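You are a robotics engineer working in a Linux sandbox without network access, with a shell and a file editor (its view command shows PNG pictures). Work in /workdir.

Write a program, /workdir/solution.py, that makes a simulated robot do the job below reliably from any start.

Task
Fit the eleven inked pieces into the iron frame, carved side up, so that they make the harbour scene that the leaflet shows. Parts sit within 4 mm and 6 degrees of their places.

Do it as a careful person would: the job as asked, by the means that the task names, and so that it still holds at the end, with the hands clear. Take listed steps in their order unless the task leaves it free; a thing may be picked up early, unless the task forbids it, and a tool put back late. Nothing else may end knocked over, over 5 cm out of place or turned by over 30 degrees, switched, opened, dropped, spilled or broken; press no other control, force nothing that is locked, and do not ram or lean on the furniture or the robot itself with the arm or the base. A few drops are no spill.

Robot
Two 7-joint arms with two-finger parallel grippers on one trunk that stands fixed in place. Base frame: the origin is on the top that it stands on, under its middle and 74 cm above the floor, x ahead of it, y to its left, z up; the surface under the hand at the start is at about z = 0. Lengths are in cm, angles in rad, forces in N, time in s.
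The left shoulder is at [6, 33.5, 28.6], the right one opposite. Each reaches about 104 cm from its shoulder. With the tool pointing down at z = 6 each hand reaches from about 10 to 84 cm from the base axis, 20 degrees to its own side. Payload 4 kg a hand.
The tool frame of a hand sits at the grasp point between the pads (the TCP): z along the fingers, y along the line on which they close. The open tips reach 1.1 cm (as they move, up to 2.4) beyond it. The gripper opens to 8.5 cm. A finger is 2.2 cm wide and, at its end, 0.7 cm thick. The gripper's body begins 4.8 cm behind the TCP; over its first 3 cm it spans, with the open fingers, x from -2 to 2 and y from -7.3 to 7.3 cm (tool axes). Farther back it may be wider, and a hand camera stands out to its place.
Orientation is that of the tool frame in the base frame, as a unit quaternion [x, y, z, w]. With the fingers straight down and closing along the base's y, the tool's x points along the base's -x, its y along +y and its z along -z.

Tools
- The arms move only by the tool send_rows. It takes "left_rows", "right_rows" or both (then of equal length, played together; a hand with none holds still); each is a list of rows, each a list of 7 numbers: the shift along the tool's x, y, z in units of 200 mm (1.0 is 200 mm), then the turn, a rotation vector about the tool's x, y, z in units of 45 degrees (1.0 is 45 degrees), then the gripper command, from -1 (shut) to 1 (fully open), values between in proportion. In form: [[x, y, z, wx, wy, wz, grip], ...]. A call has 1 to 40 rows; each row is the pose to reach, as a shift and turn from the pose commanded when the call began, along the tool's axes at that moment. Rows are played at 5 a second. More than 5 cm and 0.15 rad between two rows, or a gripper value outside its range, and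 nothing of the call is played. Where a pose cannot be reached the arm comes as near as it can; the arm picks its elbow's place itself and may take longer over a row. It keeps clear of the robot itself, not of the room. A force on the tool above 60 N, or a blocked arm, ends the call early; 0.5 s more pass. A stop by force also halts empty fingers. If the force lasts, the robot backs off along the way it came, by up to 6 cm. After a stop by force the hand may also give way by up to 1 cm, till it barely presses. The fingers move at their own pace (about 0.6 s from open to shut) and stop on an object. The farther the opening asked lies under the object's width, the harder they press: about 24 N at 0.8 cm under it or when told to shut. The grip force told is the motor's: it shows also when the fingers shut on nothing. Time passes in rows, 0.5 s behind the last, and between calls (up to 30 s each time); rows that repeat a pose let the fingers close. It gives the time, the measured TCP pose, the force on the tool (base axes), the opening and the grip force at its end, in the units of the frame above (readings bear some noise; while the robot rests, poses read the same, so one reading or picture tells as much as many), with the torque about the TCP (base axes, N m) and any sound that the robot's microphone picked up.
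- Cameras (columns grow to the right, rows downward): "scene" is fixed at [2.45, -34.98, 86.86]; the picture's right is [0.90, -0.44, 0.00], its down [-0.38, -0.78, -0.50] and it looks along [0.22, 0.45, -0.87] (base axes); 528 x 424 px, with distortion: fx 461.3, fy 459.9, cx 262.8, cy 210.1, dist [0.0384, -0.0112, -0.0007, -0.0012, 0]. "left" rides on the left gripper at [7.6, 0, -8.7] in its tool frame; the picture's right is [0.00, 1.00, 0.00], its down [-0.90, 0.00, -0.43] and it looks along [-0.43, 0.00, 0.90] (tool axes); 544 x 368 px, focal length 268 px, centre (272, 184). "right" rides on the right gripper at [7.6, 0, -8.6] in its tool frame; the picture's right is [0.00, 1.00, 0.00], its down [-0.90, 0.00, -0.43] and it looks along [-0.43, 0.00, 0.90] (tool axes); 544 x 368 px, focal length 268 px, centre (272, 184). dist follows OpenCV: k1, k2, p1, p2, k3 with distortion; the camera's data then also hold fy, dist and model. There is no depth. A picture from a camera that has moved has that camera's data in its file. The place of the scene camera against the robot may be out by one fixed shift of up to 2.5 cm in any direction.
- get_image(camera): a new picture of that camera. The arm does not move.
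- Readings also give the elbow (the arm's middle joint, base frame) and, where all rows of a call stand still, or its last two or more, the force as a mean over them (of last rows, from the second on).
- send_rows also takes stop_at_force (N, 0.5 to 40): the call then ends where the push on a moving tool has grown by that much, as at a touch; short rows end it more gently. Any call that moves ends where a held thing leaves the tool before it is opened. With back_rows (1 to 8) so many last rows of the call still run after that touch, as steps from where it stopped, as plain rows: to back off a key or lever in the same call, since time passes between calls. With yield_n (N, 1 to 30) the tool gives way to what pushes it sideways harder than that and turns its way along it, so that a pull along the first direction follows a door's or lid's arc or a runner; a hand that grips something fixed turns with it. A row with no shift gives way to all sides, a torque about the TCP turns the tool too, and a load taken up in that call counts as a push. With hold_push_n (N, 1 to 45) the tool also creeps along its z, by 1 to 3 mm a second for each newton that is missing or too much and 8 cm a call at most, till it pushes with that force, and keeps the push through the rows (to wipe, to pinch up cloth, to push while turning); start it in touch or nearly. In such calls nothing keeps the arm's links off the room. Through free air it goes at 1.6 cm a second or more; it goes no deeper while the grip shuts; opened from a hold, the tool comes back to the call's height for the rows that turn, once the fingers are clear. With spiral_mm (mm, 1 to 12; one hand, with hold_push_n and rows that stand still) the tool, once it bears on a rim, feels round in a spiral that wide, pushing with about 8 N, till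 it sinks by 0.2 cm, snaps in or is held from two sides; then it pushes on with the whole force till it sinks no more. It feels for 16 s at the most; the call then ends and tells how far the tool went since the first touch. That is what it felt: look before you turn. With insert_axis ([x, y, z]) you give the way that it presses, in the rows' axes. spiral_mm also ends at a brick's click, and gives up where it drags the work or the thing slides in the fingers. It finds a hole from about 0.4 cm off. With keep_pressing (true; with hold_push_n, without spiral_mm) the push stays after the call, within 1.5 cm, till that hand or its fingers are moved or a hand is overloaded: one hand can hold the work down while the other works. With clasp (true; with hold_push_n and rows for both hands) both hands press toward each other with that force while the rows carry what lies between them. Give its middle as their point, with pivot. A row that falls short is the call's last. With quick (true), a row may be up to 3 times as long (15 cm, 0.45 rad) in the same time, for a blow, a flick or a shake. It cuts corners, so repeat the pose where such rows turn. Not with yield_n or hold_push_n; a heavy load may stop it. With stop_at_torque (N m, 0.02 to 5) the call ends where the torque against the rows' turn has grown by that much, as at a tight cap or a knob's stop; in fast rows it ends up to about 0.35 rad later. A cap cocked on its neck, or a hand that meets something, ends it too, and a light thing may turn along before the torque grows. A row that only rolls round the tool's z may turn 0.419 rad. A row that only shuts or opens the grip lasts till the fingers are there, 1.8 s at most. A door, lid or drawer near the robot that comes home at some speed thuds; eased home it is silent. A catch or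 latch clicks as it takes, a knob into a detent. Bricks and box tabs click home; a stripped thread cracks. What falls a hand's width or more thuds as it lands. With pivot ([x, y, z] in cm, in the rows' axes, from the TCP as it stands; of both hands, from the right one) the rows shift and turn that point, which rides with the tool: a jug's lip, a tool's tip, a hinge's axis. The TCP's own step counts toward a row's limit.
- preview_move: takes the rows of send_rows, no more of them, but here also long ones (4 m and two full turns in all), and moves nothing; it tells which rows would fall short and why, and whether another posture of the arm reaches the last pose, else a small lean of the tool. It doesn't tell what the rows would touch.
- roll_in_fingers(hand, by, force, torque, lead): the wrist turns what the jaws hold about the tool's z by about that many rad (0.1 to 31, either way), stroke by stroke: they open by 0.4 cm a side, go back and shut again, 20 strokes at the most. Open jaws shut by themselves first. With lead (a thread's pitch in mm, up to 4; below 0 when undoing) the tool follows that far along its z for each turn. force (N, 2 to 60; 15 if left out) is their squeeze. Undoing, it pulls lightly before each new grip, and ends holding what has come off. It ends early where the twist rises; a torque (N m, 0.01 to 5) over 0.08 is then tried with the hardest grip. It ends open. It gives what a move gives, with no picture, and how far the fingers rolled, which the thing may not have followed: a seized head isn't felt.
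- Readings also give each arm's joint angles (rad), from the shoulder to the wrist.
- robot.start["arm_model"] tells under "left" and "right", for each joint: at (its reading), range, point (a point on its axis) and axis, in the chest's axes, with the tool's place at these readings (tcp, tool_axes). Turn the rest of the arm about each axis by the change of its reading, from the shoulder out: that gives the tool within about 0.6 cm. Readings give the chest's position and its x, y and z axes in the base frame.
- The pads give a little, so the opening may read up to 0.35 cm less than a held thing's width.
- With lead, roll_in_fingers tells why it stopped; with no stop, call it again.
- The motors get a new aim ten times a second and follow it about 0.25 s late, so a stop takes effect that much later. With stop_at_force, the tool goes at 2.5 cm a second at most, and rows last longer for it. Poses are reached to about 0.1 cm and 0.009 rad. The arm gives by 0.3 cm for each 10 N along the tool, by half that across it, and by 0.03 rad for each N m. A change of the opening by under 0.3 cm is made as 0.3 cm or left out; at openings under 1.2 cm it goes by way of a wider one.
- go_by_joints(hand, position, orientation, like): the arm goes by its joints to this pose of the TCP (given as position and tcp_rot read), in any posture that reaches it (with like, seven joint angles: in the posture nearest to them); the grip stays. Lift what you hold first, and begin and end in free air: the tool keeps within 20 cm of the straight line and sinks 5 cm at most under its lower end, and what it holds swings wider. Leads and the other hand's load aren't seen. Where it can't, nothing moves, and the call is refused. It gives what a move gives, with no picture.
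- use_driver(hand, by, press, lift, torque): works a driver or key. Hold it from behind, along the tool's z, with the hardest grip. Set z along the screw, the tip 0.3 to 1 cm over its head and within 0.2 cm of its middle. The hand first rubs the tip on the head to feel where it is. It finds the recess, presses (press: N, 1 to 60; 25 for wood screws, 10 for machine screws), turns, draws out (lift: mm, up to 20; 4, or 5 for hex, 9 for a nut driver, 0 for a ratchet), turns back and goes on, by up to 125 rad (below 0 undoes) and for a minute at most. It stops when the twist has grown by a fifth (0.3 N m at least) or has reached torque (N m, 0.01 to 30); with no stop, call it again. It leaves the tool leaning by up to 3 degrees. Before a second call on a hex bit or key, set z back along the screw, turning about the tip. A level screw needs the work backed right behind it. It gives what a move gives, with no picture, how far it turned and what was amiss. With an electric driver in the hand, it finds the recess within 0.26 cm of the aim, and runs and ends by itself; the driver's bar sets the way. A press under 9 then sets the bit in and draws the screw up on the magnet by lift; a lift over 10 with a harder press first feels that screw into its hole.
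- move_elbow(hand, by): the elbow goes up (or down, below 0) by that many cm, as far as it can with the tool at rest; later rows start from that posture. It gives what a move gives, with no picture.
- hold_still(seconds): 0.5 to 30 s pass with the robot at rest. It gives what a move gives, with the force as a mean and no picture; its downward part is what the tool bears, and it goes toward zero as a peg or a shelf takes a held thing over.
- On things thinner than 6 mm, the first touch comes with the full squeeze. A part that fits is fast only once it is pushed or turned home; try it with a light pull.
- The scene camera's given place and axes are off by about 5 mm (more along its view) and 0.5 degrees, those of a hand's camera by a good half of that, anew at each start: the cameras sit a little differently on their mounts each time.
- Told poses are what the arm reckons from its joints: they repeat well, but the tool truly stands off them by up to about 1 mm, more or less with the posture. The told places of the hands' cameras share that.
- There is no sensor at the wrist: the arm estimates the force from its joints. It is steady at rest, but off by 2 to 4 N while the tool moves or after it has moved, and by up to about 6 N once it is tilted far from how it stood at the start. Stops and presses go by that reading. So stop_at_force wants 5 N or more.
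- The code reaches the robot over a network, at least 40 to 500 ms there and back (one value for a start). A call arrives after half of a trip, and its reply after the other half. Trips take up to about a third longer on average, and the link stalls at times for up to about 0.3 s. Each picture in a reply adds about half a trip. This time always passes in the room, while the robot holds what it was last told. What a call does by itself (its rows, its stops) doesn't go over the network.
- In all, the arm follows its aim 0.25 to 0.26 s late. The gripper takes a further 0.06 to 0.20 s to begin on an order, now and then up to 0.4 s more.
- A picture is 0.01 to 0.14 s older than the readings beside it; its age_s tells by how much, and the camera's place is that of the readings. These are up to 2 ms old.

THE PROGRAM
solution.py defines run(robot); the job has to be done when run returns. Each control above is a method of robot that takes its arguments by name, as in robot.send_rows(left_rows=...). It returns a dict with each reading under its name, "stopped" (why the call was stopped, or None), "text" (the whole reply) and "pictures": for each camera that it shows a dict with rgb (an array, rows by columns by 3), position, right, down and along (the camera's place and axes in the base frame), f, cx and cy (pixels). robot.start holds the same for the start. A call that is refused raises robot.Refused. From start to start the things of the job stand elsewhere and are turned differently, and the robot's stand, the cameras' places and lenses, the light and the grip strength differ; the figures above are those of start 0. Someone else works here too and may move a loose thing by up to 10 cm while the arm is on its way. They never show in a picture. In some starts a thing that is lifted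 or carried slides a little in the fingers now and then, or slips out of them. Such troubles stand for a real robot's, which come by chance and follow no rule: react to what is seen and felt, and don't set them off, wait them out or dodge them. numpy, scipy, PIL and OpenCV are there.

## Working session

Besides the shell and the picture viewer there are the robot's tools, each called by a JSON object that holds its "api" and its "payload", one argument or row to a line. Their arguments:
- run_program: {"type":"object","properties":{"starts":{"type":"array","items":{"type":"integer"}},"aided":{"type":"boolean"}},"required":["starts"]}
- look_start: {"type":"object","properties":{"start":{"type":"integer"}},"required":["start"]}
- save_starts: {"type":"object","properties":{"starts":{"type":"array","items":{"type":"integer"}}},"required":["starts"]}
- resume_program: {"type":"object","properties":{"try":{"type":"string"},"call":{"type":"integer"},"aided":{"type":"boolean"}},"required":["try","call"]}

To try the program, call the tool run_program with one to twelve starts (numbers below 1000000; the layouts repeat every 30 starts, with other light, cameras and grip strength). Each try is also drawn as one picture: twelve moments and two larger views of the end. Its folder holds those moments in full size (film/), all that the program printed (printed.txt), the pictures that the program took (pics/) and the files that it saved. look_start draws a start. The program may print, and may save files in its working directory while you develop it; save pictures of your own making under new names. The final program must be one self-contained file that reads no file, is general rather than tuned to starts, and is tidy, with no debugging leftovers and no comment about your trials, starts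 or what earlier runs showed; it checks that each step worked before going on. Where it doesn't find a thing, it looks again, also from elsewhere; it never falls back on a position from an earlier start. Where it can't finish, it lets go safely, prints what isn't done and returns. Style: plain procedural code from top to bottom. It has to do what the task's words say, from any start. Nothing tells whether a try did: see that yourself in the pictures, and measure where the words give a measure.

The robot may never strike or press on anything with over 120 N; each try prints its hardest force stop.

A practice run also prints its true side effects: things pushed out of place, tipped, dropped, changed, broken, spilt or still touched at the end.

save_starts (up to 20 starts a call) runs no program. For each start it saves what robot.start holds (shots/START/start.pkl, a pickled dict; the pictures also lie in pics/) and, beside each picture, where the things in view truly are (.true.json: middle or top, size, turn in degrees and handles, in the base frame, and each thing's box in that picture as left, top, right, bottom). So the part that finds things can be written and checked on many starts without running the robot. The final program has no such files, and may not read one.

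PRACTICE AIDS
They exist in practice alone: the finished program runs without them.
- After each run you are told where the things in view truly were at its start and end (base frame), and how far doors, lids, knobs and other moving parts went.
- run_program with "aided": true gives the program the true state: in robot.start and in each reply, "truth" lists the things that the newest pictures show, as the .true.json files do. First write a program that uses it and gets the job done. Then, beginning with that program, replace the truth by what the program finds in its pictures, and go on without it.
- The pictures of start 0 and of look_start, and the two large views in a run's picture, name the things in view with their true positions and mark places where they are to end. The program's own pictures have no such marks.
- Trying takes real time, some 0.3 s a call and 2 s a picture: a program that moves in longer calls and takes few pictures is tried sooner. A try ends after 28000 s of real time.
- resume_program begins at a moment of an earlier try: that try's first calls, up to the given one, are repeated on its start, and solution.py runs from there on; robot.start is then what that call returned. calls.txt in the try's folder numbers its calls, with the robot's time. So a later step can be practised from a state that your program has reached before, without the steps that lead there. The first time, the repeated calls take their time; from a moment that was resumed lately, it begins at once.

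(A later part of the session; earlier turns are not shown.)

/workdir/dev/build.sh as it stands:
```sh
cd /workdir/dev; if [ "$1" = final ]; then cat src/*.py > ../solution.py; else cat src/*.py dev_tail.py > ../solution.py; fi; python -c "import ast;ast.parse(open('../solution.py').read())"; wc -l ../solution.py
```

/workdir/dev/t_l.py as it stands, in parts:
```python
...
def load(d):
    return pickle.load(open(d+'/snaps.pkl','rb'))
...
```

```bash
cd /workdir; sh dev/build.sh; cat dev/src/60_survey.py dev/src/70_plan.py
```

```text
1576 ../solution.py


# ---------------------------------------------------------------- looking around

def sweep(hand, shift=0):
    """Views of this hand's half of the table, taken from the middle outward."""
    views = []
    for share, x in zip((0, 1 / 3, 2 / 3), (35, 29, 35)):
        if bring(hand, pointing_down((x + shift, share * PARK[hand][1], 26), 90 * SIDE[hand])):
            views.append(look(hand))
    park(hand)
    return views + [look(hand)]


def look_at(hand, T, degrees, height, leans=(0, 12, -12)):
    """Brings the hand's camera over a thing from that direction and gives its view, or None."""
    for lean in leans:
        target = pointing_down(T[:3, 3], degrees * SIDE[hand]) @ pose(turn=(0, np.radians(lean), 0))
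        if bring(hand, moved(target, (-1, 0, -height, 0, 0, 0))):
            return look(hand)
    return None


def calibrate(hand, rough):
    """Measures the camera's mounting error on the frame, and the frame as this arm reckons it."""
    views, sightings = [], []
    for degrees in (70, 160, 250, 320):
        view = look_at(hand, rough, degrees, 15)
        T, score = search_frame(view) if view else (None, 0)
        if score > 0.55 and is_near(T, rough, 4):
            views.append(view)
            sightings.append(turned_like(T, rough))
    if len(views) < 3:
        return False
    frame, _ = fit_mount(views, sightings)
    views += filter(None, [look_at(hand, frame, degrees, 7) for degrees in (270, 90)])
    frame, agreement = fit_mount(views, [frame] * len(views))
    if agreement < 0.55:
        state["mount"][hand] = np.zeros(6)
        return False
    state["frame"][hand] = frame
    return True


def survey():
    """Finds the frame, the things around it and the pieces. Tells whether the work can begin."""
    views = []
    for shift in (0, -4, 4):
        views += sweep("left", shift) + sweep("right", shift)
        state["room"] = {name: T for name, (T, score) in search_room(views).items() if score > 0.4}
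        rough, score = max(map(search_frame, views), key=lambda found: found[1])
        if score > 0.6 and len(state["room"]) == 3 or shift > 0:
            break
    if score < 0.5 or "board" not in state["room"]:
        return False
    if not all(calibrate(hand, rough) or calibrate(hand, rough) for hand in ("right", "left")):
        return False
    views = [remount(view) for view in views]
    state["room"].update((name, T) for name, (T, score) in search_room(views).items() if score > 0.4)
    for name in ORDER:
        note_piece(name, search_piece(views, name))
    return True


def note_piece(name, T):
    """Keeps where a piece was seen, or forgets it if it wasn't. Tells which."""
    state["pieces"].pop(name, None)
    if T is not None:
        state["pieces"][name] = T
    return T is not None


def see_piece(view, name):
    """Looks for a piece where it was, then in the whole view."""
    known = state["pieces"].get(name)
    T = None if known is None else track_piece(view, name, known)
    if T is None:
        T = search_piece([view], name)
    if T is None and known is not None and is_upset(known):
        T = track_solid(view, name, known)
    return note_piece(name, T)


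def review(hand, name):
    """Looks where a piece lies now and gives its pose or None. Brings the others in plain view up to date, too."""
    view = look(hand)
    for other, known in list(state["pieces"].items()):
        corners = carry(known, at_height(OUTLINE[other]))
        distance = np.linalg.norm(known[:3, 3] - view["pose"][:3, 3])
        in_view = distance < 32 and sample(view["free"], project(view, corners), cv2.INTER_NEAREST).all()
        if other != name and in_view and not is_upset(known):
            if not see_piece(view, other) or distance > 21 and is_near(state["pieces"][other], known, 0.6):
                note_piece(other, known)
    see_piece(view, name)
    return state["pieces"].get(name)


def move_frame(hand, frame):
    """Keeps a new pose of the frame. If it has moved, so have the pieces in it and the other arm's frame."""
    change = frame @ inv(state["frame"][hand])
    if not is_near(frame, state["frame"][hand], 0.35, 1.5):
        state["frame"] = {side: change @ T for side, T in state["frame"].items()}
        state["pieces"].update((name, change @ state["pieces"][name]) for name in state["seated"])
    state["frame"][hand] = frame


def see_frame(view, covers=()):
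    """Finds the frame where it was, else by the pieces in it, else by its outline. Tells whether it did."""
    known = state["frame"][view["hand"]]
    covers = [*covers, *((name, T) for name, T in state["pieces"].items() if name not in dict(covers))]

    def guesses():
        yield known
        for name in state["seated"][::-1][:4]:
            T = search_piece([view], name)
            if T is not None:
                yield pose((*carry(T, [*-HOME[name], 0])[:2], RIM_TOP), (0, 0, heading(T)))
        T, score = search_frame(view)
        if score > 0.5:
            yield turned_like(T, known)

    for guess in guesses():
        frame, agreement = fit_frame(view, guess, covers)
        if agreement > 0.55:
            move_frame(view["hand"], frame)
            return True
    return False


def inspect(name, spot):
    """Looks closely from several sides at a spot where the piece may lie in any attitude. Tells whether it does."""
    views = []
    for hand, degrees in product(sorted(SIDE, key=lambda side: -SIDE[side] * spot[1]), (60, 180, 300, 120, 240)):
        if len(views) < 3:
            views += filter(None, [look_at(hand, pose(spot), degrees, 9, (-20, 0, 20))])
    T = search_solid(views, name, spot, search_piece(views, name)) if len(views) > 1 else None
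    for view in views if T is not None and is_upset(T) else ():
        exact = track_piece(view, name, T)
        if exact is not None:
            return note_piece(name, exact)
    return note_piece(name, T)


def note_loose(views):
    """Keeps the loose pieces that these views show in new places."""
    for name in ORDER:
        upset = name in state["pieces"] and is_upset(state["pieces"][name])
        T = None if upset or name in state["seated"] else search_piece(views, name)
        if T is not None and (name not in state["pieces"] or not is_near(T, state["pieces"][name], 0.6)):
            note_piece(name, T)


def look_around(hand):
    """Looks from higher up at the loose pieces near the hand."""
    set_gap(hand, 8.5)
    here = state["aim"][hand]
    bring(hand, pointing_down((*np.clip(here[:2, 3], (28, -36), (40, 42)), 22), np.degrees(heading(here)) + 180))
    note_loose([look(hand)])


def look_for(name):
    """Looks for a lost piece from higher up, then all over the table, then wherever bare wood shows."""
    hands = sorted(SIDE, key=lambda hand: hand != state["looking"])
    look_around(hands[0])
    for shift in (0, -6, 4):
        if name in state["pieces"] or state["searches"] >= SEARCHES:
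            break
        state["searches"] += 1
        views = []
        for hand in hands:
            if name not in state["pieces"]:
                set_gap(hand, 8.5)
                seen = sweep(hand, shift)
                note_loose(seen)
                views += seen
        for spot in wood_spots(views, name)[:3]:
            if name not in state["pieces"]:
                inspect(name, spot)
    return name in state["pieces"]


# ---------------------------------------------------------------- choosing grasps

def home(hand, name):
    return state["frame"][hand] @ pose((*HOME[name], PIECE_THICK - POCKET_DEPTH))


def back(T, distance=STAND_OFF):
    return moved(T, (0, 0, -distance, 0, 0, 0))


def flatness(grasp):
    """The cost of holding the tool nearly level."""
    return max(0.0, 135 - slope(grasp)) / 4


def landings(name, load, gap, spare):
    """The attitudes in which a piece that is held like this can be set down with so much room under the hand."""
    grasps = ((turns, attitude, attitude @ inv(load)) for turns, attitude in attitudes(name))
    return [(turns, attitude) for turns, attitude, grasp in grasps if carry(grasp, hand_points(gap))[:, 2].min() > spare]


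@lru_cache
def holds(name):
    """Ways to take a piece by two opposite sides, from its carved face or from its back, the cheapest first.

    "regrasps" tells how often it must be set down after such a hold. Only a shallow, upright hold on the parallel
    sides can put it in place, and between two holds it can be turned over by a quarter at the most.
    """
    left_top, left_bottom, right_bottom, right_top = OUTLINE[name][:, 0]
    slant = np.arctan((left_top - left_bottom + right_top - right_bottom) / 2 / PIECE_DEPTH)
    ways = [(SHALLOW, 0, 0, 1.4, 0), (SHALLOW - 0.25, 0, 0, 1.4, 0), (SHALLOW, 0, 0, 0.8, 0),
            *product([DEEP], (0, 12, -12, 24, -24, 36, 48, 60, 78, 96), (0, 12, -12), [1.6], [0]),
            *product([DEEP], (0, 48, 60, 78, 96), (0, 12, -12), [1.6], [1.2])]
    points, found = fill(prism(name), 25), []
    for key in product((False, True), (0, 180, 90, 270), ways):
        under, turn, (depth, lean, tilt, spare, aside) = key
        across, sine = turn % 180 > 0, np.sin(np.radians(lean))
        tips = pose((OUTLINE[name][:, 0].mean(), 0, -PIECE_THICK * under), (0, 0, -slant * across))
        tips = tips @ pose(turn=(np.pi * under, 0, 0)) @ pointing_down((0, 0, 0.65 * abs(sine) - depth), turn)
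        tips, leaning = moved(tips, (0.7 * sine - aside, 0, 0, 0, 0, 0)), pose(turn=(0, np.radians(lean), 0))
        x, y, z = carry(inv(tips @ leaning), points).T
        between = y[(abs(x) < 1.1) & (z < 0)]
        width, middle = np.ptp(between), (between.min() + between.max()) / 2
        # A piece that is taken at a tilt comes square with the pads as they shut.
        grasp, square = (back(moved(tips, (0, middle, 0, angle, 0, 0)) @ leaning, tip_reach(width))
                         for angle in (np.radians(tilt), 0))
        for turns, attitude in landings(name, inv(square), round(width, 1), 0.4)[:1]:
            regrasps = 1 + turns if under or across or depth == DEEP else 0
            cost = 12 * regrasps + flatness(attitude @ square) + 2 * across + abs(lean - 3) / 12 + abs(tilt) / 4
            cost += 4 * (DEEP - depth) + 4 * (1.6 - spare) + 2 * aside
            found.append(dict(key=key, tool=grasp, load=inv(square), width=width, regrasps=regrasps, cost=cost,
                              gap=round(min(width + spare + 0.8 * (regrasps > 1), 8.5), 1)))
    return sorted(found, key=lambda hold: hold["cost"])


def room_for(hold, name, T):
    """The least room around the hand as it comes down on the piece at T and shuts. Arriving takes some more."""
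    grasp = T @ hold["tool"]
    opened, shut = hand_points(hold["gap"]), hand_points(round(hold["width"], 1))
    close = np.vstack([carry(grasp, opened), carry(back(grasp, 2), opened), carry(grasp, shut)])
    return min(clearance(close, (name,)), clearance(carry(back(grasp), opened), (name,)) - 0.4)


def postures(hand, grasp):
    """Joint angles at a grasp, if the arm also reaches the poses above it and behind it; else None."""
    angles = posture(hand, back(grasp))
    if angles is None or any(posture(hand, T, angles) is None for T in (grasp, raised(grasp, 2))):
        return None
    return angles


def effort(hand, name, T, hold):
    """How awkward a hold on the piece at T is for this arm; infinite if it can't do it."""
    def strain(angles):
        return 4 * max(0.0, abs(angles[3] - 1.6) - 0.7)

    angles = postures(hand, T @ hold["tool"])
    if angles is None:
        return np.inf
    total = 0.2 * np.abs(angles - read(hand, "joint angles")).max() + strain(angles)
    if hold["regrasps"]:
        return total
    placing = home(hand, name) @ hold["tool"]
    there = postures(hand, placing)
    if there is None or clearance(carry(placing, hand_points(PIECE_DEPTH + 0.7)), ("frame", *ORDER)) < 0.3:
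        return np.inf
    return total + 0.5 * np.abs(there - angles).max() + strain(there)


def best_grasp(name, T, shunned=(), regrasps=3):
    """The cheapest (hand, hold) for the piece at T with so many regrasps at the most, or None."""
    best, best_cost = None, np.inf
    for hold in holds(name):
        if hold["cost"] < best_cost and hold["regrasps"] <= regrasps and slope(T @ hold["tool"]) > 110:
            room = room_for(hold, name, T)
            for hand in SIDE:
                cost = hold["cost"] + flatness(T @ hold["tool"]) + 6 * max(0.0, 0.6 - room)
                if room > 0.08 and cost < best_cost and (hand, hold["key"]) not in shunned:
                    cost += effort(hand, name, T, hold)
                    if cost < best_cost:
                        best, best_cost = (hand, hold), cost
    return best


def resting_places(hand, name, load):
    """Poses on the open board to leave the held piece in and go on from: as far face up as can be, the nearest first."""
    now = tool(hand) @ load
    spots = carry(state["room"]["board"], at_height(plane_grid(4 - BOARD_HALF, BOARD_HALF - 3.9, 2).reshape(-1, 2)))
    disc = np.array([(r * np.cos(a), r * np.sin(a), 0.9) for r in (0, 2.5, 4.8) for a in np.arange(0, 6.28, 0.4)])
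    towards = (now[:3, 3] + state["frame"][hand][:3, 3]) / 2
    spots = sorted((spot for spot in spots if clearance(spot + disc, (name,)) > 0.85),
                   key=lambda spot: np.linalg.norm(spot - towards))
    width = float(read(hand, "finger_gap"))
    hold = dict(tool=inv(load), width=width, gap=round(width + 1.2, 1))
    across = pose(turn=(0, 0, np.pi / 2))
    for turns, attitude in landings(name, load, hold["gap"], 0.15):
        angle = heading(tool(hand) @ across) - heading(attitude @ hold["tool"] @ across)
        for spot in spots[:80]:
            for turn in (0, 45, -45, 90, -90, 135, -135, 180):
                T = pose(spot, (0, 0, angle + np.radians(turn))) @ attitude
                if room_for(hold, name, T) > 0.15 and postures(hand, T @ hold["tool"]) is not None:
                    if best_grasp(name, T, regrasps=turns):
                        yield T
                        break
```

```bash
cd /workdir; cat dev/src/80_act.py dev/dev_tail.py; cat dev/lg.sh dev/sumlog.sh
```

```text
# ---------------------------------------------------------------- handling a piece

def holding(hand):
    """Whether something keeps the fingers apart."""
    return read(hand, "finger_gap") > 4.25 * (state["grip"][hand] + 1) + 0.3


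def lower(hand):
    """Goes straight down till the hand or its load touches something."""
    glide(hand, raised(state["aim"][hand], 1 - state["aim"][hand][2, 3]), pace=0.4, guard=GUARD)


def let_go(hand, wider=1.0):
    set_gap(hand, read(hand, "finger_gap") + wider)
    glide(hand, back(state["aim"][hand], 2), back(state["aim"][hand], STAND_OFF + 1))


def see_load(view, name, load):
    """Pose of the held piece in the tool, also if it has slid or swung a little, or None."""
    for shift, turn in ((0, 0), (0, 0.3), (0, -0.3), (0.6, 0), (-0.6, 0), (0, 0.6), (0, -0.6)):
        guess = pose((shift, 0, 2), (0, turn, 0)) @ pose((0, 0, -2)) @ load
        T, match = fit_piece(view, name, view["tool"] @ guess, HELD)
        if match > 0.85:
            return inv(view["tool"]) @ T @ state["bias"]
    return None


def pick(hand, name, hold):
    """Takes the piece from the stand-off. Gives its pose in the tool, or None."""
    T = state["pieces"][name]
    grasp = T @ hold["tool"]
    if not (glide(hand, back(grasp, 2.5)) and glide(hand, grasp, pace=0.5, guard=GUARD)):
        glide(hand, back(state["aim"][hand], 3), back(grasp))
        return None
    if abs(set_gap(hand, hold["width"] - 1.3) - hold["width"]) > 0.7:
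        set_gap(hand, hold["gap"])
        glide(hand, back(grasp))
        return None
    load, state["bias"] = inv(tool(hand)) @ grasp @ hold["load"], np.eye(4)
    if not hold["regrasps"] and slope(T) < 0.5:
        # While the piece still lies at its known height, a look tells how far the camera misjudges its distance.
        view = look(hand)
        seen = see_load(view, name, load)
        if seen is not None:
            load = inv(view["tool"]) @ settled(view, name, view["tool"] @ seen)
            state["bias"] = pose((inv(seen) @ load)[:3, 3])
    glide(hand, raised(grasp, 0.4), raised(grasp, 1.5), back(raised(grasp, 1.5), 3.5), pace=1.0)
    return load if holding(hand) else None


def take(name):
    """Finds a piece, wherever it has been moved to, and lifts it. Gives (hand, hold, load) or None."""
    shunned, known, misses = set(), None, 0
    for _ in range(14):
        if name not in state["pieces"] and not look_for(name):
            return None
        if known is None or not is_near(state["pieces"][name], known, 1.5, 12):
            shunned, misses = set(), 0
        known = state["pieces"][name]
        choice = best_grasp(name, known, shunned)
        if choice is None:
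            return None
        hand, hold = choice
        shunned.add((hand, hold["key"]))
        if not bring(hand, back(known @ hold["tool"])):
            continue
        set_gap(hand, hold["gap"])
        T = review(hand, name)
        if T is None:
            misses += 1
            if misses > 1:
                inspect(name, known[:3, 3])
        elif is_near(T, known, 1.5, 12) and room_for(hold, name, T) > 0.05 and in_reach(hand, T @ hold["tool"]):
            load = pick(hand, name, hold)
            if load is not None:
                return hand, hold, load
            after = review(hand, name)
            if after is None or not is_near(after, T, 0.3, 5):
                shunned.clear()
            else:
                look_around(hand)
    return None


def set_down(hand, name, load):
    """Leaves the held piece on the open board."""
    def looked_at(load):
        seen = see_load(look(hand), name, load)
        return load if seen is None else seen

    load = looked_at(load)
    for T in islice(resting_places(hand, name, load), 6):
        arrived = make_way(hand, T) and travel(hand, raised(T, 4.5) @ inv(load), (name, load))
        if not holding(hand):
            return
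        if arrived:
            load = looked_at(load)
            if glide(hand, raised(T, 1.5) @ inv(load)):
                glide(hand, raised(T, 0.05) @ inv(load), pace=0.3, guard=GUARD)
                break
    else:
        lower(hand)
    note_piece(name, tool(hand) @ load)
    let_go(hand)


def off_home(hand, name):
    """Pose of a piece against its place."""
    return inv(home(hand, name)) @ state["pieces"][name]


def is_seated(hand, name):
    off = off_home(hand, name)
    return np.hypot(*off[:2, 3]) < 0.35 and abs(off[2, 3]) < 0.1 and slope(off) < 1 and abs(heading(off)) < 0.08


def is_displaced(name):
    return not is_near(state["pieces"][name], home(state["looking"], name), 0.6, 8)


def entry_shift(hand, name):
    """How far from its place, along the frame's axes, a piece comes down so as to miss those already there."""
    shift = np.zeros(2)
    for axis, way, spare in ((0, 1, 0.35), (1, -1, 0.25)):
        behind, ahead = [0], []
        for other in state["seated"]:
            step = HOME[other] - HOME[name]
            if abs(step[0]) < 7 and abs(step[1]) < 5 and (step[1] != 0) == axis:
                offs = way * (carry(off_home(hand, other), at_height(OUTLINE[other]))[:, axis] - OUTLINE[other][:, axis])
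                if way * step[axis] < 0:
                    behind.append(offs.max())
                else:
                    ahead.append(offs.min())
        shift[axis] = way * ((max(behind[1:] or behind) + min(ahead)) / 2 if ahead else max(behind) + spare)
    return shift


def place(hand, name, load):
    """Puts the held piece in its place. Tells whether it was let go there; if not, it may still be held."""
    for _ in range(3):
        hover = moved(home(hand, name), (*entry_shift(hand, name), 4, 0, 0, 0))
        if not travel(hand, hover @ inv(load), (name, load)) or not holding(hand):
            return False
        view = look(hand)
        load = see_load(view, name, load)
        if load is None or not see_frame(view, [(name, view["tool"] @ load)]):
            return False
        if is_near(view["tool"] @ load, raised(home(hand, name), 4), 1.5, 10):
            break
    tips = carry(inv(load), [(x, y, tip_reach(PIECE_DEPTH)) for x in (-1.1, 1.1) for y in (-2.8, 2.8)])
    depth = -tips[:, 2].min()
    if depth > SHALLOW + 0.35:
        return False

    def at(sideways, height):
        return moved(home(hand, name), (sideways[0] - 0.02, sideways[1] + 0.02, height, 0, 0, 0)) @ inv(load)

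    # The piece comes down beside its neighbours, closes up to them above the rim, and is let go
    # before the fingertips would touch the next row.
    shift, over_rim = entry_shift(hand, name), max(POCKET_DEPTH + 0.2, depth + 0.25)
    release = depth + 0.15 if any(HOME[other][1] != HOME[name][1] for other in state["seated"]) else 0.1
    if not (glide(hand, at(shift, 3.0))
            and glide(hand, at(shift, over_rim), at((0, 0), over_rim), at((0, 0), release), pace=0.25, guard=GUARD)):
        glide(hand, raised(state["aim"][hand], 4))
        return False
    note_piece(name, home(hand, name))
    let_go(hand, 0.7)
    return True


def pushes(hand, name):
    """Tool poses (from, to) that push a piece toward its place by a side that sticks out, the farthest out first."""
    outline, off = OUTLINE[name], off_home(hand, name)
    corners = carry(off, prism(name))
    excess = outside(outline, corners).max(0)
    for side in np.argsort(-excess):
        a, b = outline[side], outline[(side + 1) % 4]
        along = (b - a) / np.linalg.norm(b - a)
        top = (corners[side, 2] + corners[(side + 1) % 4, 2]) / 2
        for height, aside, facing in product((-0.9, 0.25), (0, 0.6, -0.6), (0, 180)):
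            spot = (a + b) / 2 + along * (off[:2, 3] @ along + aside)
            wall = home(hand, name) @ pose((*spot, height), (0, 0, np.arctan2(-along[0], along[1])))
            path = [wall @ pointing_down((out + 1.1, 0, tip_reach(0)), facing) for out in (excess[side] + 0.5, 0)]
            if excess[side] > 0.12 and top > height + 0.4:
                room = min(clearance(carry(T, hand_points(0)), (name,)) for T in (back(path[0]), *path))
                if room > 0.12 and postures(hand, path[0]) is not None:
                    yield path


def nudge(name):
    """Pushes a piece that lies a little off its place with the shut fingers. Tells whether it did."""
    off = off_home("right", name)
    if np.hypot(*off[:2, 3]) > 2.2 or abs(heading(off)) > 0.4 or off[2, 3] > 1.5 or slope(off) > 35:
        return False
    for hand in ("right", "left"):
        for start, end in pushes(hand, name):
            if bring(hand, back(start)):
                set_gap(hand, 0)
                if glide(hand, back(start, 2.5)) and glide(hand, start, pace=0.4, guard=GUARD):
                    glide(hand, end, pace=0.2, guard=GUARD)
                    glide(hand, start)
                glide(hand, back(start, STAND_OFF + 2))
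                set_gap(hand, 8.5)
                review(hand, name)
                return True
    return False


# ---------------------------------------------------------------- the job

def move_piece(name, fitting):
    """Takes a piece to its place if it is to be fitted and the hold allows it, else to the open board."""
    taken = take(name)
    if taken is None:
        return False
    hand, hold, load = taken
    if not (fitting and not hold["regrasps"] and place(hand, name, load)) and holding(hand):
        set_down(hand, name, load)
    return review(hand, name) is not None or look_for(name)


def other_loose(name):
    return {other: T for other, T in state["pieces"].items() if other != name and other not in state["seated"]}


def clear_frame(name):
    """Takes any other loose piece off the frame."""
    for other, T in other_loose(name).items():
        if beyond(state["frame"]["right"], POCKET_HALF, T[:3, 3]) < 2.5 and not is_seated("right", other):
            move_piece(other, False)


def make_room(name):
    """Takes away the nearest piece that lies in the way of the fingers. Tells whether it did."""
    spot = state["pieces"][name][:3, 3]
    distances = sorted((np.linalg.norm(T[:3, 3] - spot), other) for other, T in other_loose(name).items())
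    return any(move_piece(other, False) for distance, other in distances if distance < 9)


def advance(name, pushing):
    """Does one thing that gets a piece on toward its place. Tells whether there was anything to do."""
    clear_frame(name)
    if name not in state["pieces"]:
        return look_for(name)
    return pushing and nudge(name) or move_piece(name, True) or name in state["pieces"] and (nudge(name) or make_room(name))


def check_scene():
    """Looks at the whole frame and keeps which pieces sit in their places."""
    good, loose = set(), other_loose(None)
    set_gap("right", 8.5)
    for degrees in (150, 240, 60):
        view = look_at("right", state["frame"]["right"], degrees, 12)
        if view and see_frame(view):
            good.update(name for name in ORDER if name not in good and see_piece(view, name) and is_seated("right", name))
        if len(good) == len(ORDER):
            break
    state["pieces"] = loose | state["pieces"]
    state["seated"] = [name for name in ORDER if name in good]


def missing():
    return [name for name in ORDER if name not in state["seated"]]


def work():
    """Fits the pieces in the leaflet's order. Checks the whole scene at the end, and when something is amiss."""
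    for _ in range(5):
        steps = dict.fromkeys(ORDER, 0)
        while missing() and not any(map(is_displaced, state["seated"])):
            name = missing()[0]
            steps[name] += 1
            if name in state["pieces"] and is_seated(state["looking"], name):
                state["seated"].append(name)
            elif steps[name] > 15 or not advance(name, steps[name] % 5 > 0):
                break
        check_scene()
        if not missing():
            return


def run(robot):
    start = robot.start
    state.update(robot=robot, reading=start, room={}, frame={}, pieces={}, seated=[], grip=dict.fromkeys(SIDE, 1.0),
                 bias=np.eye(4), searches=0, mount={hand: np.zeros(6) for hand in SIDE},
                 model={hand: {key: np.array(start["arm_model"][hand][key], float)
                               for key in ("at", "range", "point", "axis", "tcp", "tool_axes")} for hand in SIDE})
    state["aim"] = {hand: tool(hand) for hand in SIDE}
    try:
        if survey():
            work()
        else:
            print("The frame was not found.")
    except robot.Refused as refusal:
        print("The robot refused a move:", refusal)
    for hand in SIDE:
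        if holding(hand):
            lower(hand)
            let_go(hand)
        park(hand)
    print("Not done, these pieces are not in place: " + ", ".join(missing()) if missing() else "All pieces are in place.")


# ======== development logging (not part of the final program)
import pickle, time, traceback
np.set_printoptions(precision=2, suppress=True, linewidth=200)
_L = dict(f=None, snaps=[], truth={}, depth=0)
def _log(*a):
    print('%6.1f' % state.get('reading', {}).get('t', 0), '  ' * _L['depth'], *a, file=_L['f'], flush=True)
def _fmt(x):
    if isinstance(x, np.ndarray) and x.shape == (4, 4): return '<%.2f %.2f %.2f h%.1f s%.1f>' % (*x[:3, 3], np.degrees(heading(x)), slope(x) if slope(x) < 115 else slope(x) - 180)
    if isinstance(x, dict): return str(x['key']) if 'key' in x else 'view' if 'rgb' in x else '{' + ' '.join(k + _fmt(v) for k, v in x.items()) + '}'
    if isinstance(x, (tuple, list)): return '(' + ' '.join(map(_fmt, x)) + ')' if len(x) < 5 else '[%d]' % len(x)
    if isinstance(x, (float, np.floating)): return '%.2f' % x
    return str(x)
def _wrap(n, pre=False, only=None):
    f = globals()[n]
    def g(*a, **k):
        if pre: _log(n, *map(_fmt, a))
        _L['depth'] += pre
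        try: r = f(*a, **k)
        finally: _L['depth'] -= pre
        if not _L.get('quiet') and (only is None or only(r)): _log(n, *([] if pre else map(_fmt, a)), '->', _fmt(r), _extra(n, a, r))
        return r
    globals()[n] = g
def _true(name):
    t = _L['truth'].get(name + ' piece')
    return t and (t['centre'], t['yaw'], t['tilt'])
def _extra(n, a, r):
    if n == 'see_piece' and r:
        T = state['pieces'][a[1]]; o = inv(home(a[0]['hand'], a[1])) @ T
        return '%s true %s' % (_fmt(T), _true(a[1])) + (' OFF ' + _fmt(o) if apart(o, np.eye(4))[0] < 3 else '')
    if n == 'see_load':
        t = _true(a[1]); m = t and carry(inv(a[0]['tool']), t[0])
        return ('' if r is None else 'delta %s err %s' % (_fmt(inv(a[2]) @ r), t and carry(r, [0, 0, -1.05]) - m)) + ' truemid %s tilt %s' % (m, t and t[2])
    if n == 'calibrate': return '%s %s %s' % (state['mount'][a[0]][:3], np.degrees(state['mount'][a[0]][3:]), _fmt(state['frame'].get(a[0])))
    if n == 'survey': return _fmt(state['room']) + _fmt(state['pieces'])
    return ''
for _n in ('advance', 'make_room', 'look_around', 'place', 'pick', 'set_down', 'look_for', 'survey', 'check_scene') + tuple(n for n in ('nudge', 'inspect') if n in globals()): _wrap(_n, True)
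def apart(A, B):
    step = twist(inv(A) @ B)
    return np.linalg.norm(step[:3]), np.degrees(np.linalg.norm(step[3:]))
def _quiet(n):
    f = globals()[n]
    def g(*a):
        old = dict(state['pieces']); _L['quiet'] = True
        try: r = f(*a)
        finally: _L['quiet'] = False
        for k, T in state['pieces'].items():
            d, ang = apart(T, old.get(k, np.eye(4)))
            if (d > 0.35 or ang > 5) and not (n == 'review' and k == a[1]): _log('MOVED', k, _fmt(old.get(k)), _fmt(T), _true(k))
        if n == 'review': _log('review', a[1], _extra('see_piece', (dict(hand=a[0]), a[1]), True) if r is not None else 'LOST %s' % (_true(a[1]),))
        return r
    globals()[n] = g
_quiet('review'); _quiet('note_loose')
for _n in ('see_piece', 'see_load', 'calibrate', 'search_room', 'search_solid', 'track_solid', 'wood_spots'): _wrap(_n)
_bg = best_grasp
def best_grasp(name, T, shunned=(), regrasps=None):
    r = _bg(name, T, shunned, 3 if regrasps is None else regrasps)
    if regrasps is None: _log('best_grasp', name, _fmt(T), len(shunned), '->', _fmt(r))
    return r
for _n in ('travel', 'glide', 'in_reach', 'see_frame'): _wrap(_n, only=lambda r: not r)
_ff = fit_frame
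def fit_frame(v, g, *a, **k):
    r = _ff(v, g, *a, **k); _log('fit_frame', _fmt(inv(g) @ r[0]), '%.2f' % r[1]); return r
class _Proxy:
    def __init__(s, r): s.r = r; s.start = r.start; s.Refused = r.Refused; s.n = 0
    def __getattr__(s, n):
        def call(**k):
            s.n += 1
            try: r = getattr(s.r, n)(**k)
            except s.Refused as e: _log('REFUSED', n, str(e)[:150]); raise
            for t in r.get('truth') or []: _L['truth'][t['name']] = t
            if r.get('stopped'): _log('STOP call', s.n, n, r['stopped'][:160])
            if n == 'preview_move' and 'every row' not in r['text']: _log('PREVIEW', r['text'][:300])
            for line in r.get('text', '').split('\n'):
                if 'sound' in line.lower() or 'thud' in line.lower(): _log('SOUND', line[:150])
            if n == 'get_image':
                h = k['camera']; _log('#%d picture %d %s' % (s.n, len(_L['snaps']), h))
                _L['snaps'].append(dict(tag='', hand=h, pic=r['pictures'][h], truth=r.get('truth'), read={a: b for a, b in state['reading'].items() if a not in ('pictures', 'truth', 'arm_model')},
                                        state=pickle.dumps({a: b for a, b in state.items() if a not in ('robot', 'reading')})))
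            return r
        return call
_run = run
def run(robot):
    _L['f'] = open('log.txt', 'w'); t = time.process_time()
    try: _run(_Proxy(robot))
    except Exception: print(traceback.format_exc()[-700:]); _log(traceback.format_exc())
    finally:
        _log('cpu', time.process_time() - t); pickle.dump(_L['snaps'], open('snaps.pkl', 'wb'))
# usage: lg.sh run from to [width] : compact log between two robot times
awk -v a=$2 -v b=$3 '$1+0>=a && $1+0<=b' ../runs/$1/log.txt | grep -v "picture\|nudge [rl]\|nudge -> F\|fit_frame\|see_load.*delta\|search_room\|calibrate\|survey\|pick [rl]\|pick -> <\|place [rl]" | sed 's/  */ /g; s/False/F/g; s/True/T/g; s/, /,/g; s/see_piece view/see/; s/stopped.*hand): //' | cut -c1-${4:-120} | uniq
# usage: sumlog.sh rundir  : the notable lines of a log
grep -h "STOP\|SOUND\|REFUSED\|PREVIEW\|MOVED\|> False\|-> None $\|nudge.*True\|look_for\|set_down [rl]\|cpu\|Error\|make_room\|UPSET\|LOST" $1/log.txt | grep -v "REFUSED go_by\|set_down -> None\|nudge -> False\|advance -> True" | sed 's/  */ /g' | cut -c1-${2:-130}
```

```bash
cd /workdir; python - <<'E'
import pickle, numpy as np
np.set_printoptions(precision=2, suppress=True, linewidth=200)
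P=pickle.load(open('runs/014_start0/probe.pkl','rb'))
print(len(P), sum(p[0] for p in P))
from collections import Counter
print(Counter(str(p[-1])[:200] for p in P).most_common(4))
for p in P[:60]:
    d=np.array(p[2])-np.array(p[1])
    print(int(p[0]), np.array(p[1]), d, '%.1f'%np.abs(d).max(), np.array(p[4])[:3,3], np.array(p[5])[:3,3], '%.2f %.2f'%(np.array(p[4])[2,2],np.array(p[5])[2,2]))
E
```

```text
120 120
[('True', 120)]
1 [-0.16  0.35 -0.79  1.61  0.26  1.29  2.47] [ 0.72  0.44  0.79 -0.04 -0.49 -0.02  0.35] 0.8 [ 42.92 -16.49  28.92] [34.74 -6.91  9.16] -1.00 -0.87
1 [ 0.57  0.79  0.02  1.57 -0.24  1.27  2.82] [ 0.62 -0.18 -0.02  0.7   2.24 -0.57 -5.64] 5.6 [34.74 -6.91  9.16] [40.26  3.2  11.92] -0.87 -0.67
1 [ 1.18  0.61 -0.01  2.26  1.98  0.7  -2.8 ] [ 0.04  0.44  0.01 -1.15 -1.36  0.74  3.6 ] 3.6 [40.26  3.2  11.92] [40.7   9.48  9.01] -0.67 -0.74
1 [ 1.2   1.05 -0.02  1.11  0.64  1.45  0.79] [-0.56 -0.62  0.02  0.87 -0.63 -0.72 -1.17] 1.2 [40.7   9.48  9.01] [36.59 -9.73 12.45] -0.74 -1.00
1 [ 0.66  0.43  0.02  1.99 -0.01  0.72 -0.38] [-0.01  0.1  -0.42  0.05  0.35 -0.08  3.03] 3.0 [36.59 -9.73 12.45] [27.99 -2.32  9.11] -1.00 -1.00
1 [ 0.61  0.54 -0.46  2.03  0.37  0.66  2.62] [-0.01  0.54  0.46 -0.95 -0.82  1.05  0.01] 1.0 [27.99 -2.32  9.11] [34.94  3.46 10.53] -1.00 -0.67
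1 [ 0.58  1.08 -0.07  1.08 -0.41  1.69  2.6 ] [-0.01 -0.46  0.07  1.2  -1.94 -1.04  0.31] 1.9 [34.94  3.46 10.53] [41.62  5.57 11.6 ] -0.67 -0.67
1 [ 0.61  0.62  0.05  2.28 -2.34  0.68  2.88] [ 0.19 -0.12 -0.05 -0.14  1.24 -0.14 -3.9 ] 3.9 [41.62  5.57 11.6 ] [24.7   6.64 11.1 ] -0.67 -0.87
1 [ 0.8   0.5  -0.    2.15 -1.11  0.54 -0.99] [-0.27  0.23  0.   -0.3   0.3   0.51  0.38] 0.5 [24.7   6.64 11.1 ] [28.44  2.83 10.35] -0.87 -0.74
1 [ 0.52  0.73 -0.02  1.85 -0.8   1.03 -0.62] [ 0.18 -0.35  0.02  0.55  3.45 -0.86  0.97] 3.5 [28.44  2.83 10.35] [39.81 -8.19 11.49] -0.74 -0.87
1 [ 0.67  0.38 -0.04  2.4   2.54  0.19  0.44] [-0.11  0.66  0.04 -1.3  -2.69  1.65  2.53] 2.7 [39.81 -8.19 11.49] [37.74 -7.82 12.51] -0.87 -0.67
1 [ 0.53  1.04 -0.06  1.09 -0.11  1.83  2.94] [-0.52 -0.41  0.06  1.27 -1.06 -0.94  0.02] 1.3 [37.74 -7.82 12.51] [ 28.72 -10.49  10.8 ] -0.67 -0.67
1 [ 0.    0.63 -0.01  2.37 -1.17  0.88  2.96] [ 0.9   0.1   0.01 -0.68  1.    0.35 -0.05] 1.0 [ 28.72 -10.49  10.8 ] [23.04 -2.86  9.79] -0.67 -0.87
1 [ 0.86  0.73 -0.08  1.68 -0.13  1.23  2.86] [ 0.09  0.26  0.08 -0.44  0.36  0.49 -5.76] 5.8 [23.04 -2.86  9.79] [33.61 -6.04 11.69] -0.87 -0.67
1 [ 0.95  0.99 -0.    1.24  0.23  1.72 -2.9 ] [-0.76 -0.08  0.    0.49 -0.78 -0.26  5.74] 5.7 [33.61 -6.04 11.69] [ 29.3  -11.84  11.52] -0.67 -0.50
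1 [ 0.15  0.91 -0.07  1.74 -0.52  1.44  2.8 ] [ 1.13 -0.31  0.07  0.12  1.17 -0.5  -5.07] 5.1 [ 29.3  -11.84  11.52] [31.95  0.88 12.14] -0.50 -0.87
1 [ 1.29  0.6   0.03  1.86  0.64  0.93 -2.25] [-0.59  0.11 -0.03  0.31 -2.83 -0.27  5.1 ] 5.1 [31.95  0.88 12.14] [36.22 12.96  9.46] -0.87 -0.67
1 [ 0.75  0.71  0.07  2.17 -2.16  0.7   2.8 ] [ 0.19  0.14 -0.07 -0.9   2.16  0.32 -1.45] 2.2 [36.22 12.96  9.46] [40.55 14.04  9.06] -0.67 -1.00
1 [ 0.92  0.85 -0.02  1.27  0.02  1.03  1.34] [-0.83  0.14  0.02  0.16 -0.68  0.58  1.31] 1.3 [40.55 14.04  9.06] [ 41.14 -10.54  12.89] -1.00 -0.50
1 [ 0.06  0.99 -0.06  1.42 -0.62  1.58  2.62] [ 0.72 -0.39  0.06  0.34  0.62 -0.81 -1.51] 1.5 [ 41.14 -10.54  12.89] [38.45 -0.6   9.93] -0.50 -1.00
1 [ 0.78  0.6  -0.    1.76  0.    0.78  1.11] [-0.32  0.35  0.   -0.14 -0.75  0.66  1.6 ] 1.6 [38.45 -0.6   9.93] [27.32  1.17 10.77] -1.00 -0.50
1 [ 0.41  0.96 -0.08  1.63 -0.71  1.4   2.67] [ 0.39  0.16  0.08 -0.49  0.17  0.4  -0.01] 0.5 [27.32  1.17 10.77] [22.81  6.96 11.46] -0.50 -0.50
1 [ 0.79  1.12 -0.03  1.14 -0.53  1.79  2.65] [-0.1  -0.31  0.03  0.59 -0.28 -0.6  -0.09] 0.6 [22.81  6.96 11.46] [22.32  7.74 11.05] -0.50 -0.67
1 [ 0.67  0.81 -0.03  1.73 -0.8   1.18  2.54] [ 0.74  0.06  0.03 -0.36  1.16  0.14 -5.1 ] 5.1 [22.32  7.74 11.05] [23.32 10.24  9.27] -0.67 -0.87
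1 [ 1.43  0.87  0.03  1.38  0.34  1.3  -2.54] [-0.92 -0.28 -0.03  0.63 -1.42 -0.81  1.38] 1.4 [23.32 10.24  9.27] [41.32  1.87 10.04] -0.87 -0.87
1 [ 0.54  0.52  0.04  1.99 -0.98  0.56 -1.3 ] [ 0.49  0.36 -0.04 -0.53  1.54  0.92 -1.31] 1.5 [41.32  1.87 13.  ] [39.76 -8.22 13.  ] -0.87 -0.67
1 [ 1.05  0.87  0.04  1.46  0.53  1.47 -2.58] [-0.45 -0.24 -0.04  0.58 -1.92 -0.78  1.88] 1.9 [39.76 -8.22 13.  ] [33.08  9.29 11.24] -0.67 -0.74
1 [ 0.59  0.64 -0.01  2.04 -1.38  0.69 -0.71] [ 0.88  0.11  0.01 -0.31  2.26  0.34  1.5 ] 2.3 [33.08  9.29 11.24] [30.26  9.54 11.51] -0.74 -0.74
1 [ 1.46  0.75 -0.03  1.73  0.9   1.04  0.77] [-0.22 -0.36  0.43  0.59 -2.94 -0.87 -1.9 ] 2.9 [30.26  9.54 11.51] [33.05  2.82 12.39] -0.74 -0.87
1 [ 1.23  0.4   0.38  2.32 -2.02  0.17 -1.15] [-0.61  0.38 -0.38 -0.37  0.66  0.68  3.73] 3.7 [33.05  2.82 12.39] [30.13 12.3   9.17] -0.87 -0.67
1 [ 0.61  0.78 -0.02  1.95 -1.34  0.84  2.57] [-0.26  0.1   0.02 -0.43  0.84  0.63  0.12] 0.8 [30.13 12.3   9.17] [35.05 -6.78 11.81] -0.67 -0.67
1 [ 0.33  0.87 -0.03  1.52 -0.48  1.46  2.67] [ 0.21 -0.4   0.03  0.48  0.49 -0.78 -3.64] 3.6 [35.05 -6.78 11.81] [ 39.3  -13.22  10.52] -0.67 -1.00
1 [ 0.55  0.47  0.02  2.   -0.02  0.68 -0.95] [ 0.62  0.49 -0.02 -0.9   0.46  0.73 -1.34] 1.3 [ 39.3  -13.22  10.52] [39.26 11.44 11.04] -1.00 -0.87
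1 [ 1.18  0.96  0.03  1.1   0.42  1.39 -2.28] [-0.84 -0.21 -0.03  0.54 -0.95 -0.32  4.66] 4.7 [39.26 11.44 11.04] [41.9  -5.52  9.73] -0.87 -0.87
1 [ 0.31  0.75 -0.06  1.64 -0.49  1.06  2.34] [ 0.37 -0.11  0.06  0.46 -1.37 -0.42  0.27] 1.4 [41.9  -5.52  9.73] [35.36 13.75 12.7 ] -0.87 -0.67
1 [ 0.7   0.64  0.02  2.1  -1.87  0.65  2.62] [-0.05 -0.1  -0.02 -0.19  1.87  0.05 -2.2 ] 2.2 [35.36 13.75 12.7 ] [39.21 -7.59  9.56] -0.67 -1.00
1 [ 0.65  0.54  0.    1.9  -0.    0.7   0.42] [ 0.08 -0.14 -0.4   0.55  1.62 -0.13 -2.88] 2.9 [39.21 -7.59  9.56] [33.57 -9.18 11.1 ] -1.00 -0.87
1 [ 0.76  0.4  -0.38  2.45  1.62  0.56 -2.46] [ 0.02  0.29  0.38 -0.83 -1.62  0.27  3.4 ] 3.4 [33.57 -9.18 11.1 ] [41.64  2.14  9.03] -0.87 -1.00
1 [ 0.75  0.69 -0.04  1.61  0.03  0.84  0.91] [-0.13 -0.16  0.03  0.49 -1.46 -0.57 -2.14] 2.1 [41.64  2.14  9.03] [41.57  2.7  10.28] -1.00 -0.87
1 [ 0.63  0.54  0.    2.1  -1.41  0.27 -1.25] [-0.01  0.31 -0.   -0.51  0.8   1.1   3.88] 3.9 [41.57  2.7  10.28] [25.9   2.33 11.41] -0.87 -0.67
1 [ 0.58  0.86 -0.06  1.59 -0.57  1.35  2.59] [ 0.71  0.16  0.46 -0.36  0.38  0.43 -5.49] 5.5 [25.9   2.33 11.41] [23.45 -0.   11.98] -0.67 -0.67
1 [ 1.3   1.02  0.43  1.24 -0.21  1.78 -2.88] [-0.51 -0.38 -0.43  0.69 -0.55 -0.98  2.03] 2.0 [23.45 -0.   11.98] [23.26  6.78  9.35] -0.67 -0.87
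1 [ 0.79  0.64 -0.01  1.93 -0.75  0.8  -0.87] [-0.64  0.14  0.01  0.21 -0.74  0.25  3.75] 3.7 [23.26  6.78  9.35] [39.47 -0.83 12.65] -0.87 -0.50
1 [ 0.13  0.77 -0.03  2.14 -1.48  1.03  2.87] [-0.4   0.15 -0.37 -0.02  0.92 -0.08 -0.12] 0.9 [39.47 -0.83 12.65] [ 24.55 -12.79   9.28] -0.50 -0.50
1 [-0.32  0.83 -0.47  2.12 -0.54  1.01  2.66] [ 1.24  0.03  0.47 -0.87  0.63  0.53 -2.51] 2.5 [ 24.55 -12.79  13.  ] [34.68 -0.1  13.  ] -0.50 -0.87
1 [0.91 0.86 0.   1.26 0.08 1.54 0.15] [-0.46 -0.32 -0.    0.8  -1.02 -0.89  2.  ] 2.0 [34.68 -0.1  13.  ] [36.22 -1.19 11.03] -0.87 -0.87
1 [ 0.43  0.54 -0.04  2.05 -0.9   0.64  2.12] [ 0.46  0.13  0.04 -0.4   1.38  0.51 -1.39] 1.4 [36.22 -1.19 11.03] [41.77 -9.51 12.85] -0.87 -0.87
1 [ 0.88  0.68 -0.01  1.66  0.48  1.16  0.73] [ 0.13  0.35  0.01 -0.72 -0.5   0.54 -0.77] 0.8 [41.77 -9.51 12.85] [31.63  9.41 11.41] -0.87 -0.87
1 [ 1.01  1.03  0.    0.94 -0.02  1.7  -0.04] [-0.16 -0.28 -0.    0.47  0.02 -0.71 -1.31] 1.3 [31.63  9.41 11.41] [41.88  8.44 10.94] -0.87 -1.00
1 [ 0.86  0.75  0.01  1.41 -0.01  0.99 -1.33] [-0.04 -0.16 -0.01  0.62 -1.37 -0.76  3.11] 3.1 [41.88  8.44 10.94] [36.89 10.56  9.56] -1.00 -0.87
1 [ 0.8   0.59 -0.03  2.03 -1.38  0.21  1.79] [-0.33  0.2   0.03 -0.59  0.92  1.03  0.57] 1.0 [36.89 10.56  9.56] [41.48  0.11 12.01] -0.87 -0.87
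1 [ 0.45  0.8  -0.04  1.43 -0.44  1.24  2.33] [ 0.59  0.19  0.04 -0.36  0.74  0.28 -1.78] 1.8 [41.48  0.11 12.01] [39.28  6.05 10.18] -0.87 -0.87
1 [ 1.04  0.99 -0.    1.06  0.3   1.53  0.56] [ 0.18 -0.16  0.    0.43  0.45 -0.33  0.29] 0.5 [39.28  6.05 10.18] [40.68  5.52 12.3 ] -0.87 -0.74
1 [ 1.2   0.7  -0.04  1.4   0.73  1.38  0.99] [ 0.24  0.09  0.04 -0.17 -0.33  0.37 -0.43] 0.4 [40.68  5.52 22.  ] [22.8   6.34 22.  ] -0.74 -0.74
1 [ 1.43  0.78 -0.02  1.23  0.41  1.75  0.54] [-0.08  0.12  0.02 -0.18  0.19  0.03 -2.89] 2.9 [22.8   6.34 22.  ] [32.64  9.4  22.  ] -0.74 -0.67
1 [ 1.37  0.91  0.03  1.04  0.59  1.77 -2.34] [-0.12 -0.41 -0.03  1.13  0.83 -1.45  0.31] 1.4 [32.64  9.4  22.  ] [29.83  7.59 10.76] -0.67 -0.87
1 [ 1.24  0.5  -0.01  2.18  1.42  0.34 -2.04] [-0.7  -0.06  0.01  0.24 -3.55 -0.03  4.67] 4.7 [29.83  7.59 10.76] [35.92 -5.16  9.7 ] -0.87 -0.87
1 [ 0.55  0.44  0.    2.41 -2.09  0.31  2.61] [ 0.35  0.51 -0.   -1.23  1.71  1.09 -3.28] 3.3 [35.92 -5.16  9.7 ] [28.6  13.31  9.8 ] -0.87 -0.87
1 [ 0.9   0.95  0.01  1.18 -0.38  1.4  -0.67] [ 0.05 -0.7  -0.    1.11  0.38 -0.8   1.55] 1.5 [28.6  13.31  9.8 ] [ 22.48 -10.1   12.53] -0.87 -1.00
1 [ 0.93  0.25 -0.01  2.29  0.    0.61  0.87] [ 0.21  0.75  0.01 -1.06  0.13  1.03 -0.72] 1.1 [ 22.48 -10.1   12.53] [26.45  1.73  9.05] -1.00 -0.74
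```

```bash
cd /workdir; grep -c "REFUSED" runs/01[123]*/log.txt; grep -h -B1 -A1 "REFUSED" runs/013_start*/log.txt | sed 's/  */ /g' | cut -c1-200 | head -50
```

```text
runs/011_start1/log.txt:0
runs/011_start18/log.txt:0
runs/011_start19/log.txt:0
runs/011_start20/log.txt:0
runs/011_start25/log.txt:0
runs/011_start26/log.txt:0
runs/011_start28/log.txt:0
runs/011_start3/log.txt:0
runs/012_start0/log.txt:3
runs/012_start5/log.txt:8
runs/012_start7/log.txt:0
runs/013_start5/log.txt:333
runs/013_start7/log.txt:37
 455.6 pick -> <0.29 0.03 1.43 h-179.9 s-60.1> 
 457.2 REFUSED go_by_joints it found no way there; nothing moved
 458.6 REFUSED go_by_joints it found no way there; nothing moved
 459.9 REFUSED go_by_joints it found no way there; nothing moved
 459.9 travel left <38.36 12.44 7.94 h-87.6 s-60.0> (gull <0.29 0.03 1.43 h-179.9 s-60.1>) -> False 
 459.9 REFUSED go_by_joints it found no way there; nothing moved
 459.9 REFUSED go_by_joints it found no way there; nothing moved
 462.1 REFUSED go_by_joints it found no way there; nothing moved
 462.1 travel left <38.48 28.54 7.94 h77.2 s-60.0> (gull <0.29 0.03 1.43 h-179.9 s-60.1>) -> False 
 462.1 REFUSED go_by_joints it found no way there; nothing moved
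 462.1 REFUSED go_by_joints it found no way there; nothing moved
 462.1 REFUSED go_by_joints it found no way there; nothing moved
 462.1 travel left <32.95 -0.99 7.94 h84.9 s-60.0> (gull <0.29 0.03 1.43 h-179.9 s-60.1>) -> False 
 462.1 REFUSED go_by_joints it found no way there; nothing moved
 462.1 REFUSED go_by_joints it found no way there; nothing moved
 462.1 REFUSED go_by_joints it found no way there; nothing moved
 462.1 travel left <24.94 14.56 7.94 h1.3 s-60.0> (gull <0.29 0.03 1.43 h-179.9 s-60.1>) -> False 
 462.1 REFUSED go_by_joints it found no way there; nothing moved
 462.1 REFUSED go_by_joints it found no way there; nothing moved
 462.1 REFUSED go_by_joints it found no way there; nothing moved
 462.1 travel left <35.03 18.58 7.94 h-103.7 s-60.0> (gull <0.29 0.03 1.43 h-179.9 s-60.1>) -> False 
 462.1 REFUSED go_by_joints it found no way there; nothing moved
 462.1 REFUSED go_by_joints it found no way there; nothing moved
 462.1 REFUSED go_by_joints it found no way there; nothing moved
 462.1 travel left <36.26 31.32 7.94 h111.3 s-60.0> (gull <0.29 0.03 1.43 h-179.9 s-60.1>) -> False 
 462.1 REFUSED go_by_joints it found no way there; nothing moved
 462.1 REFUSED go_by_joints it found no way there; nothing moved
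 462.1 REFUSED go_by_joints it found no way there; nothing moved
 462.1 travel left <19.89 1.98 7.94 h-134.9 s-60.0> (gull <0.29 0.03 1.43 h-179.9 s-60.1>) -> False 
 462.1 REFUSED go_by_joints it found no way there; nothing moved
 462.1 REFUSED go_by_joints it found no way there; nothing moved
 462.1 REFUSED go_by_joints it found no way there; nothing moved
 462.1 travel left <37.22 19.22 7.94 h91.7 s-60.0> (gull <0.29 0.03 1.43 h-179.9 s-60.1>) -> False 
 462.1 REFUSED go_by_joints it found no way there; nothing moved
 462.1 REFUSED go_by_joints it found no way there; nothing moved
 462.1 REFUSED go_by_joints it found no way there; nothing moved
 462.1 travel left <34.77 29.19 7.94 h108.5 s-60.0> (gull <0.29 0.03 1.43 h-179.9 s-60.1>) -> False 
 462.1 REFUSED go_by_joints it found no way there; nothing moved
 462.1 REFUSED go_by_joints it found no way there; nothing moved
 462.1 REFUSED go_by_joints it found no way there; nothing moved
 462.1 travel left <21.50 4.47 7.94 h2.3 s-60.0> (gull <0.29 0.03 1.43 h-179.9 s-60.1>) -> False 
 462.1 REFUSED go_by_joints it found no way there; nothing moved
 462.1 REFUSED go_by_joints it found no way there; nothing moved
 462.1 REFUSED go_by_joints it found no way there; nothing moved
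 462.1 travel left <30.26 23.86 7.94 h-45.0 s-60.0> (gull <0.29 0.03 1.43 h-179.9 s-60.1>) -> False 
 462.1 REFUSED go_by_joints it found no way there; nothing moved
 462.1 REFUSED go_by_joints it found no way there; nothing moved
 462.1 REFUSED go_by_joints it found no way there; nothing moved
 462.1 travel left <36.86 -5.44 7.94 h104.5 s-60.0> (gull <0.29 0.03 1.43 h-179.9 s-60.1>) -> False 
 462.1 REFUSED go_by_joints it found no way there; nothing moved
```

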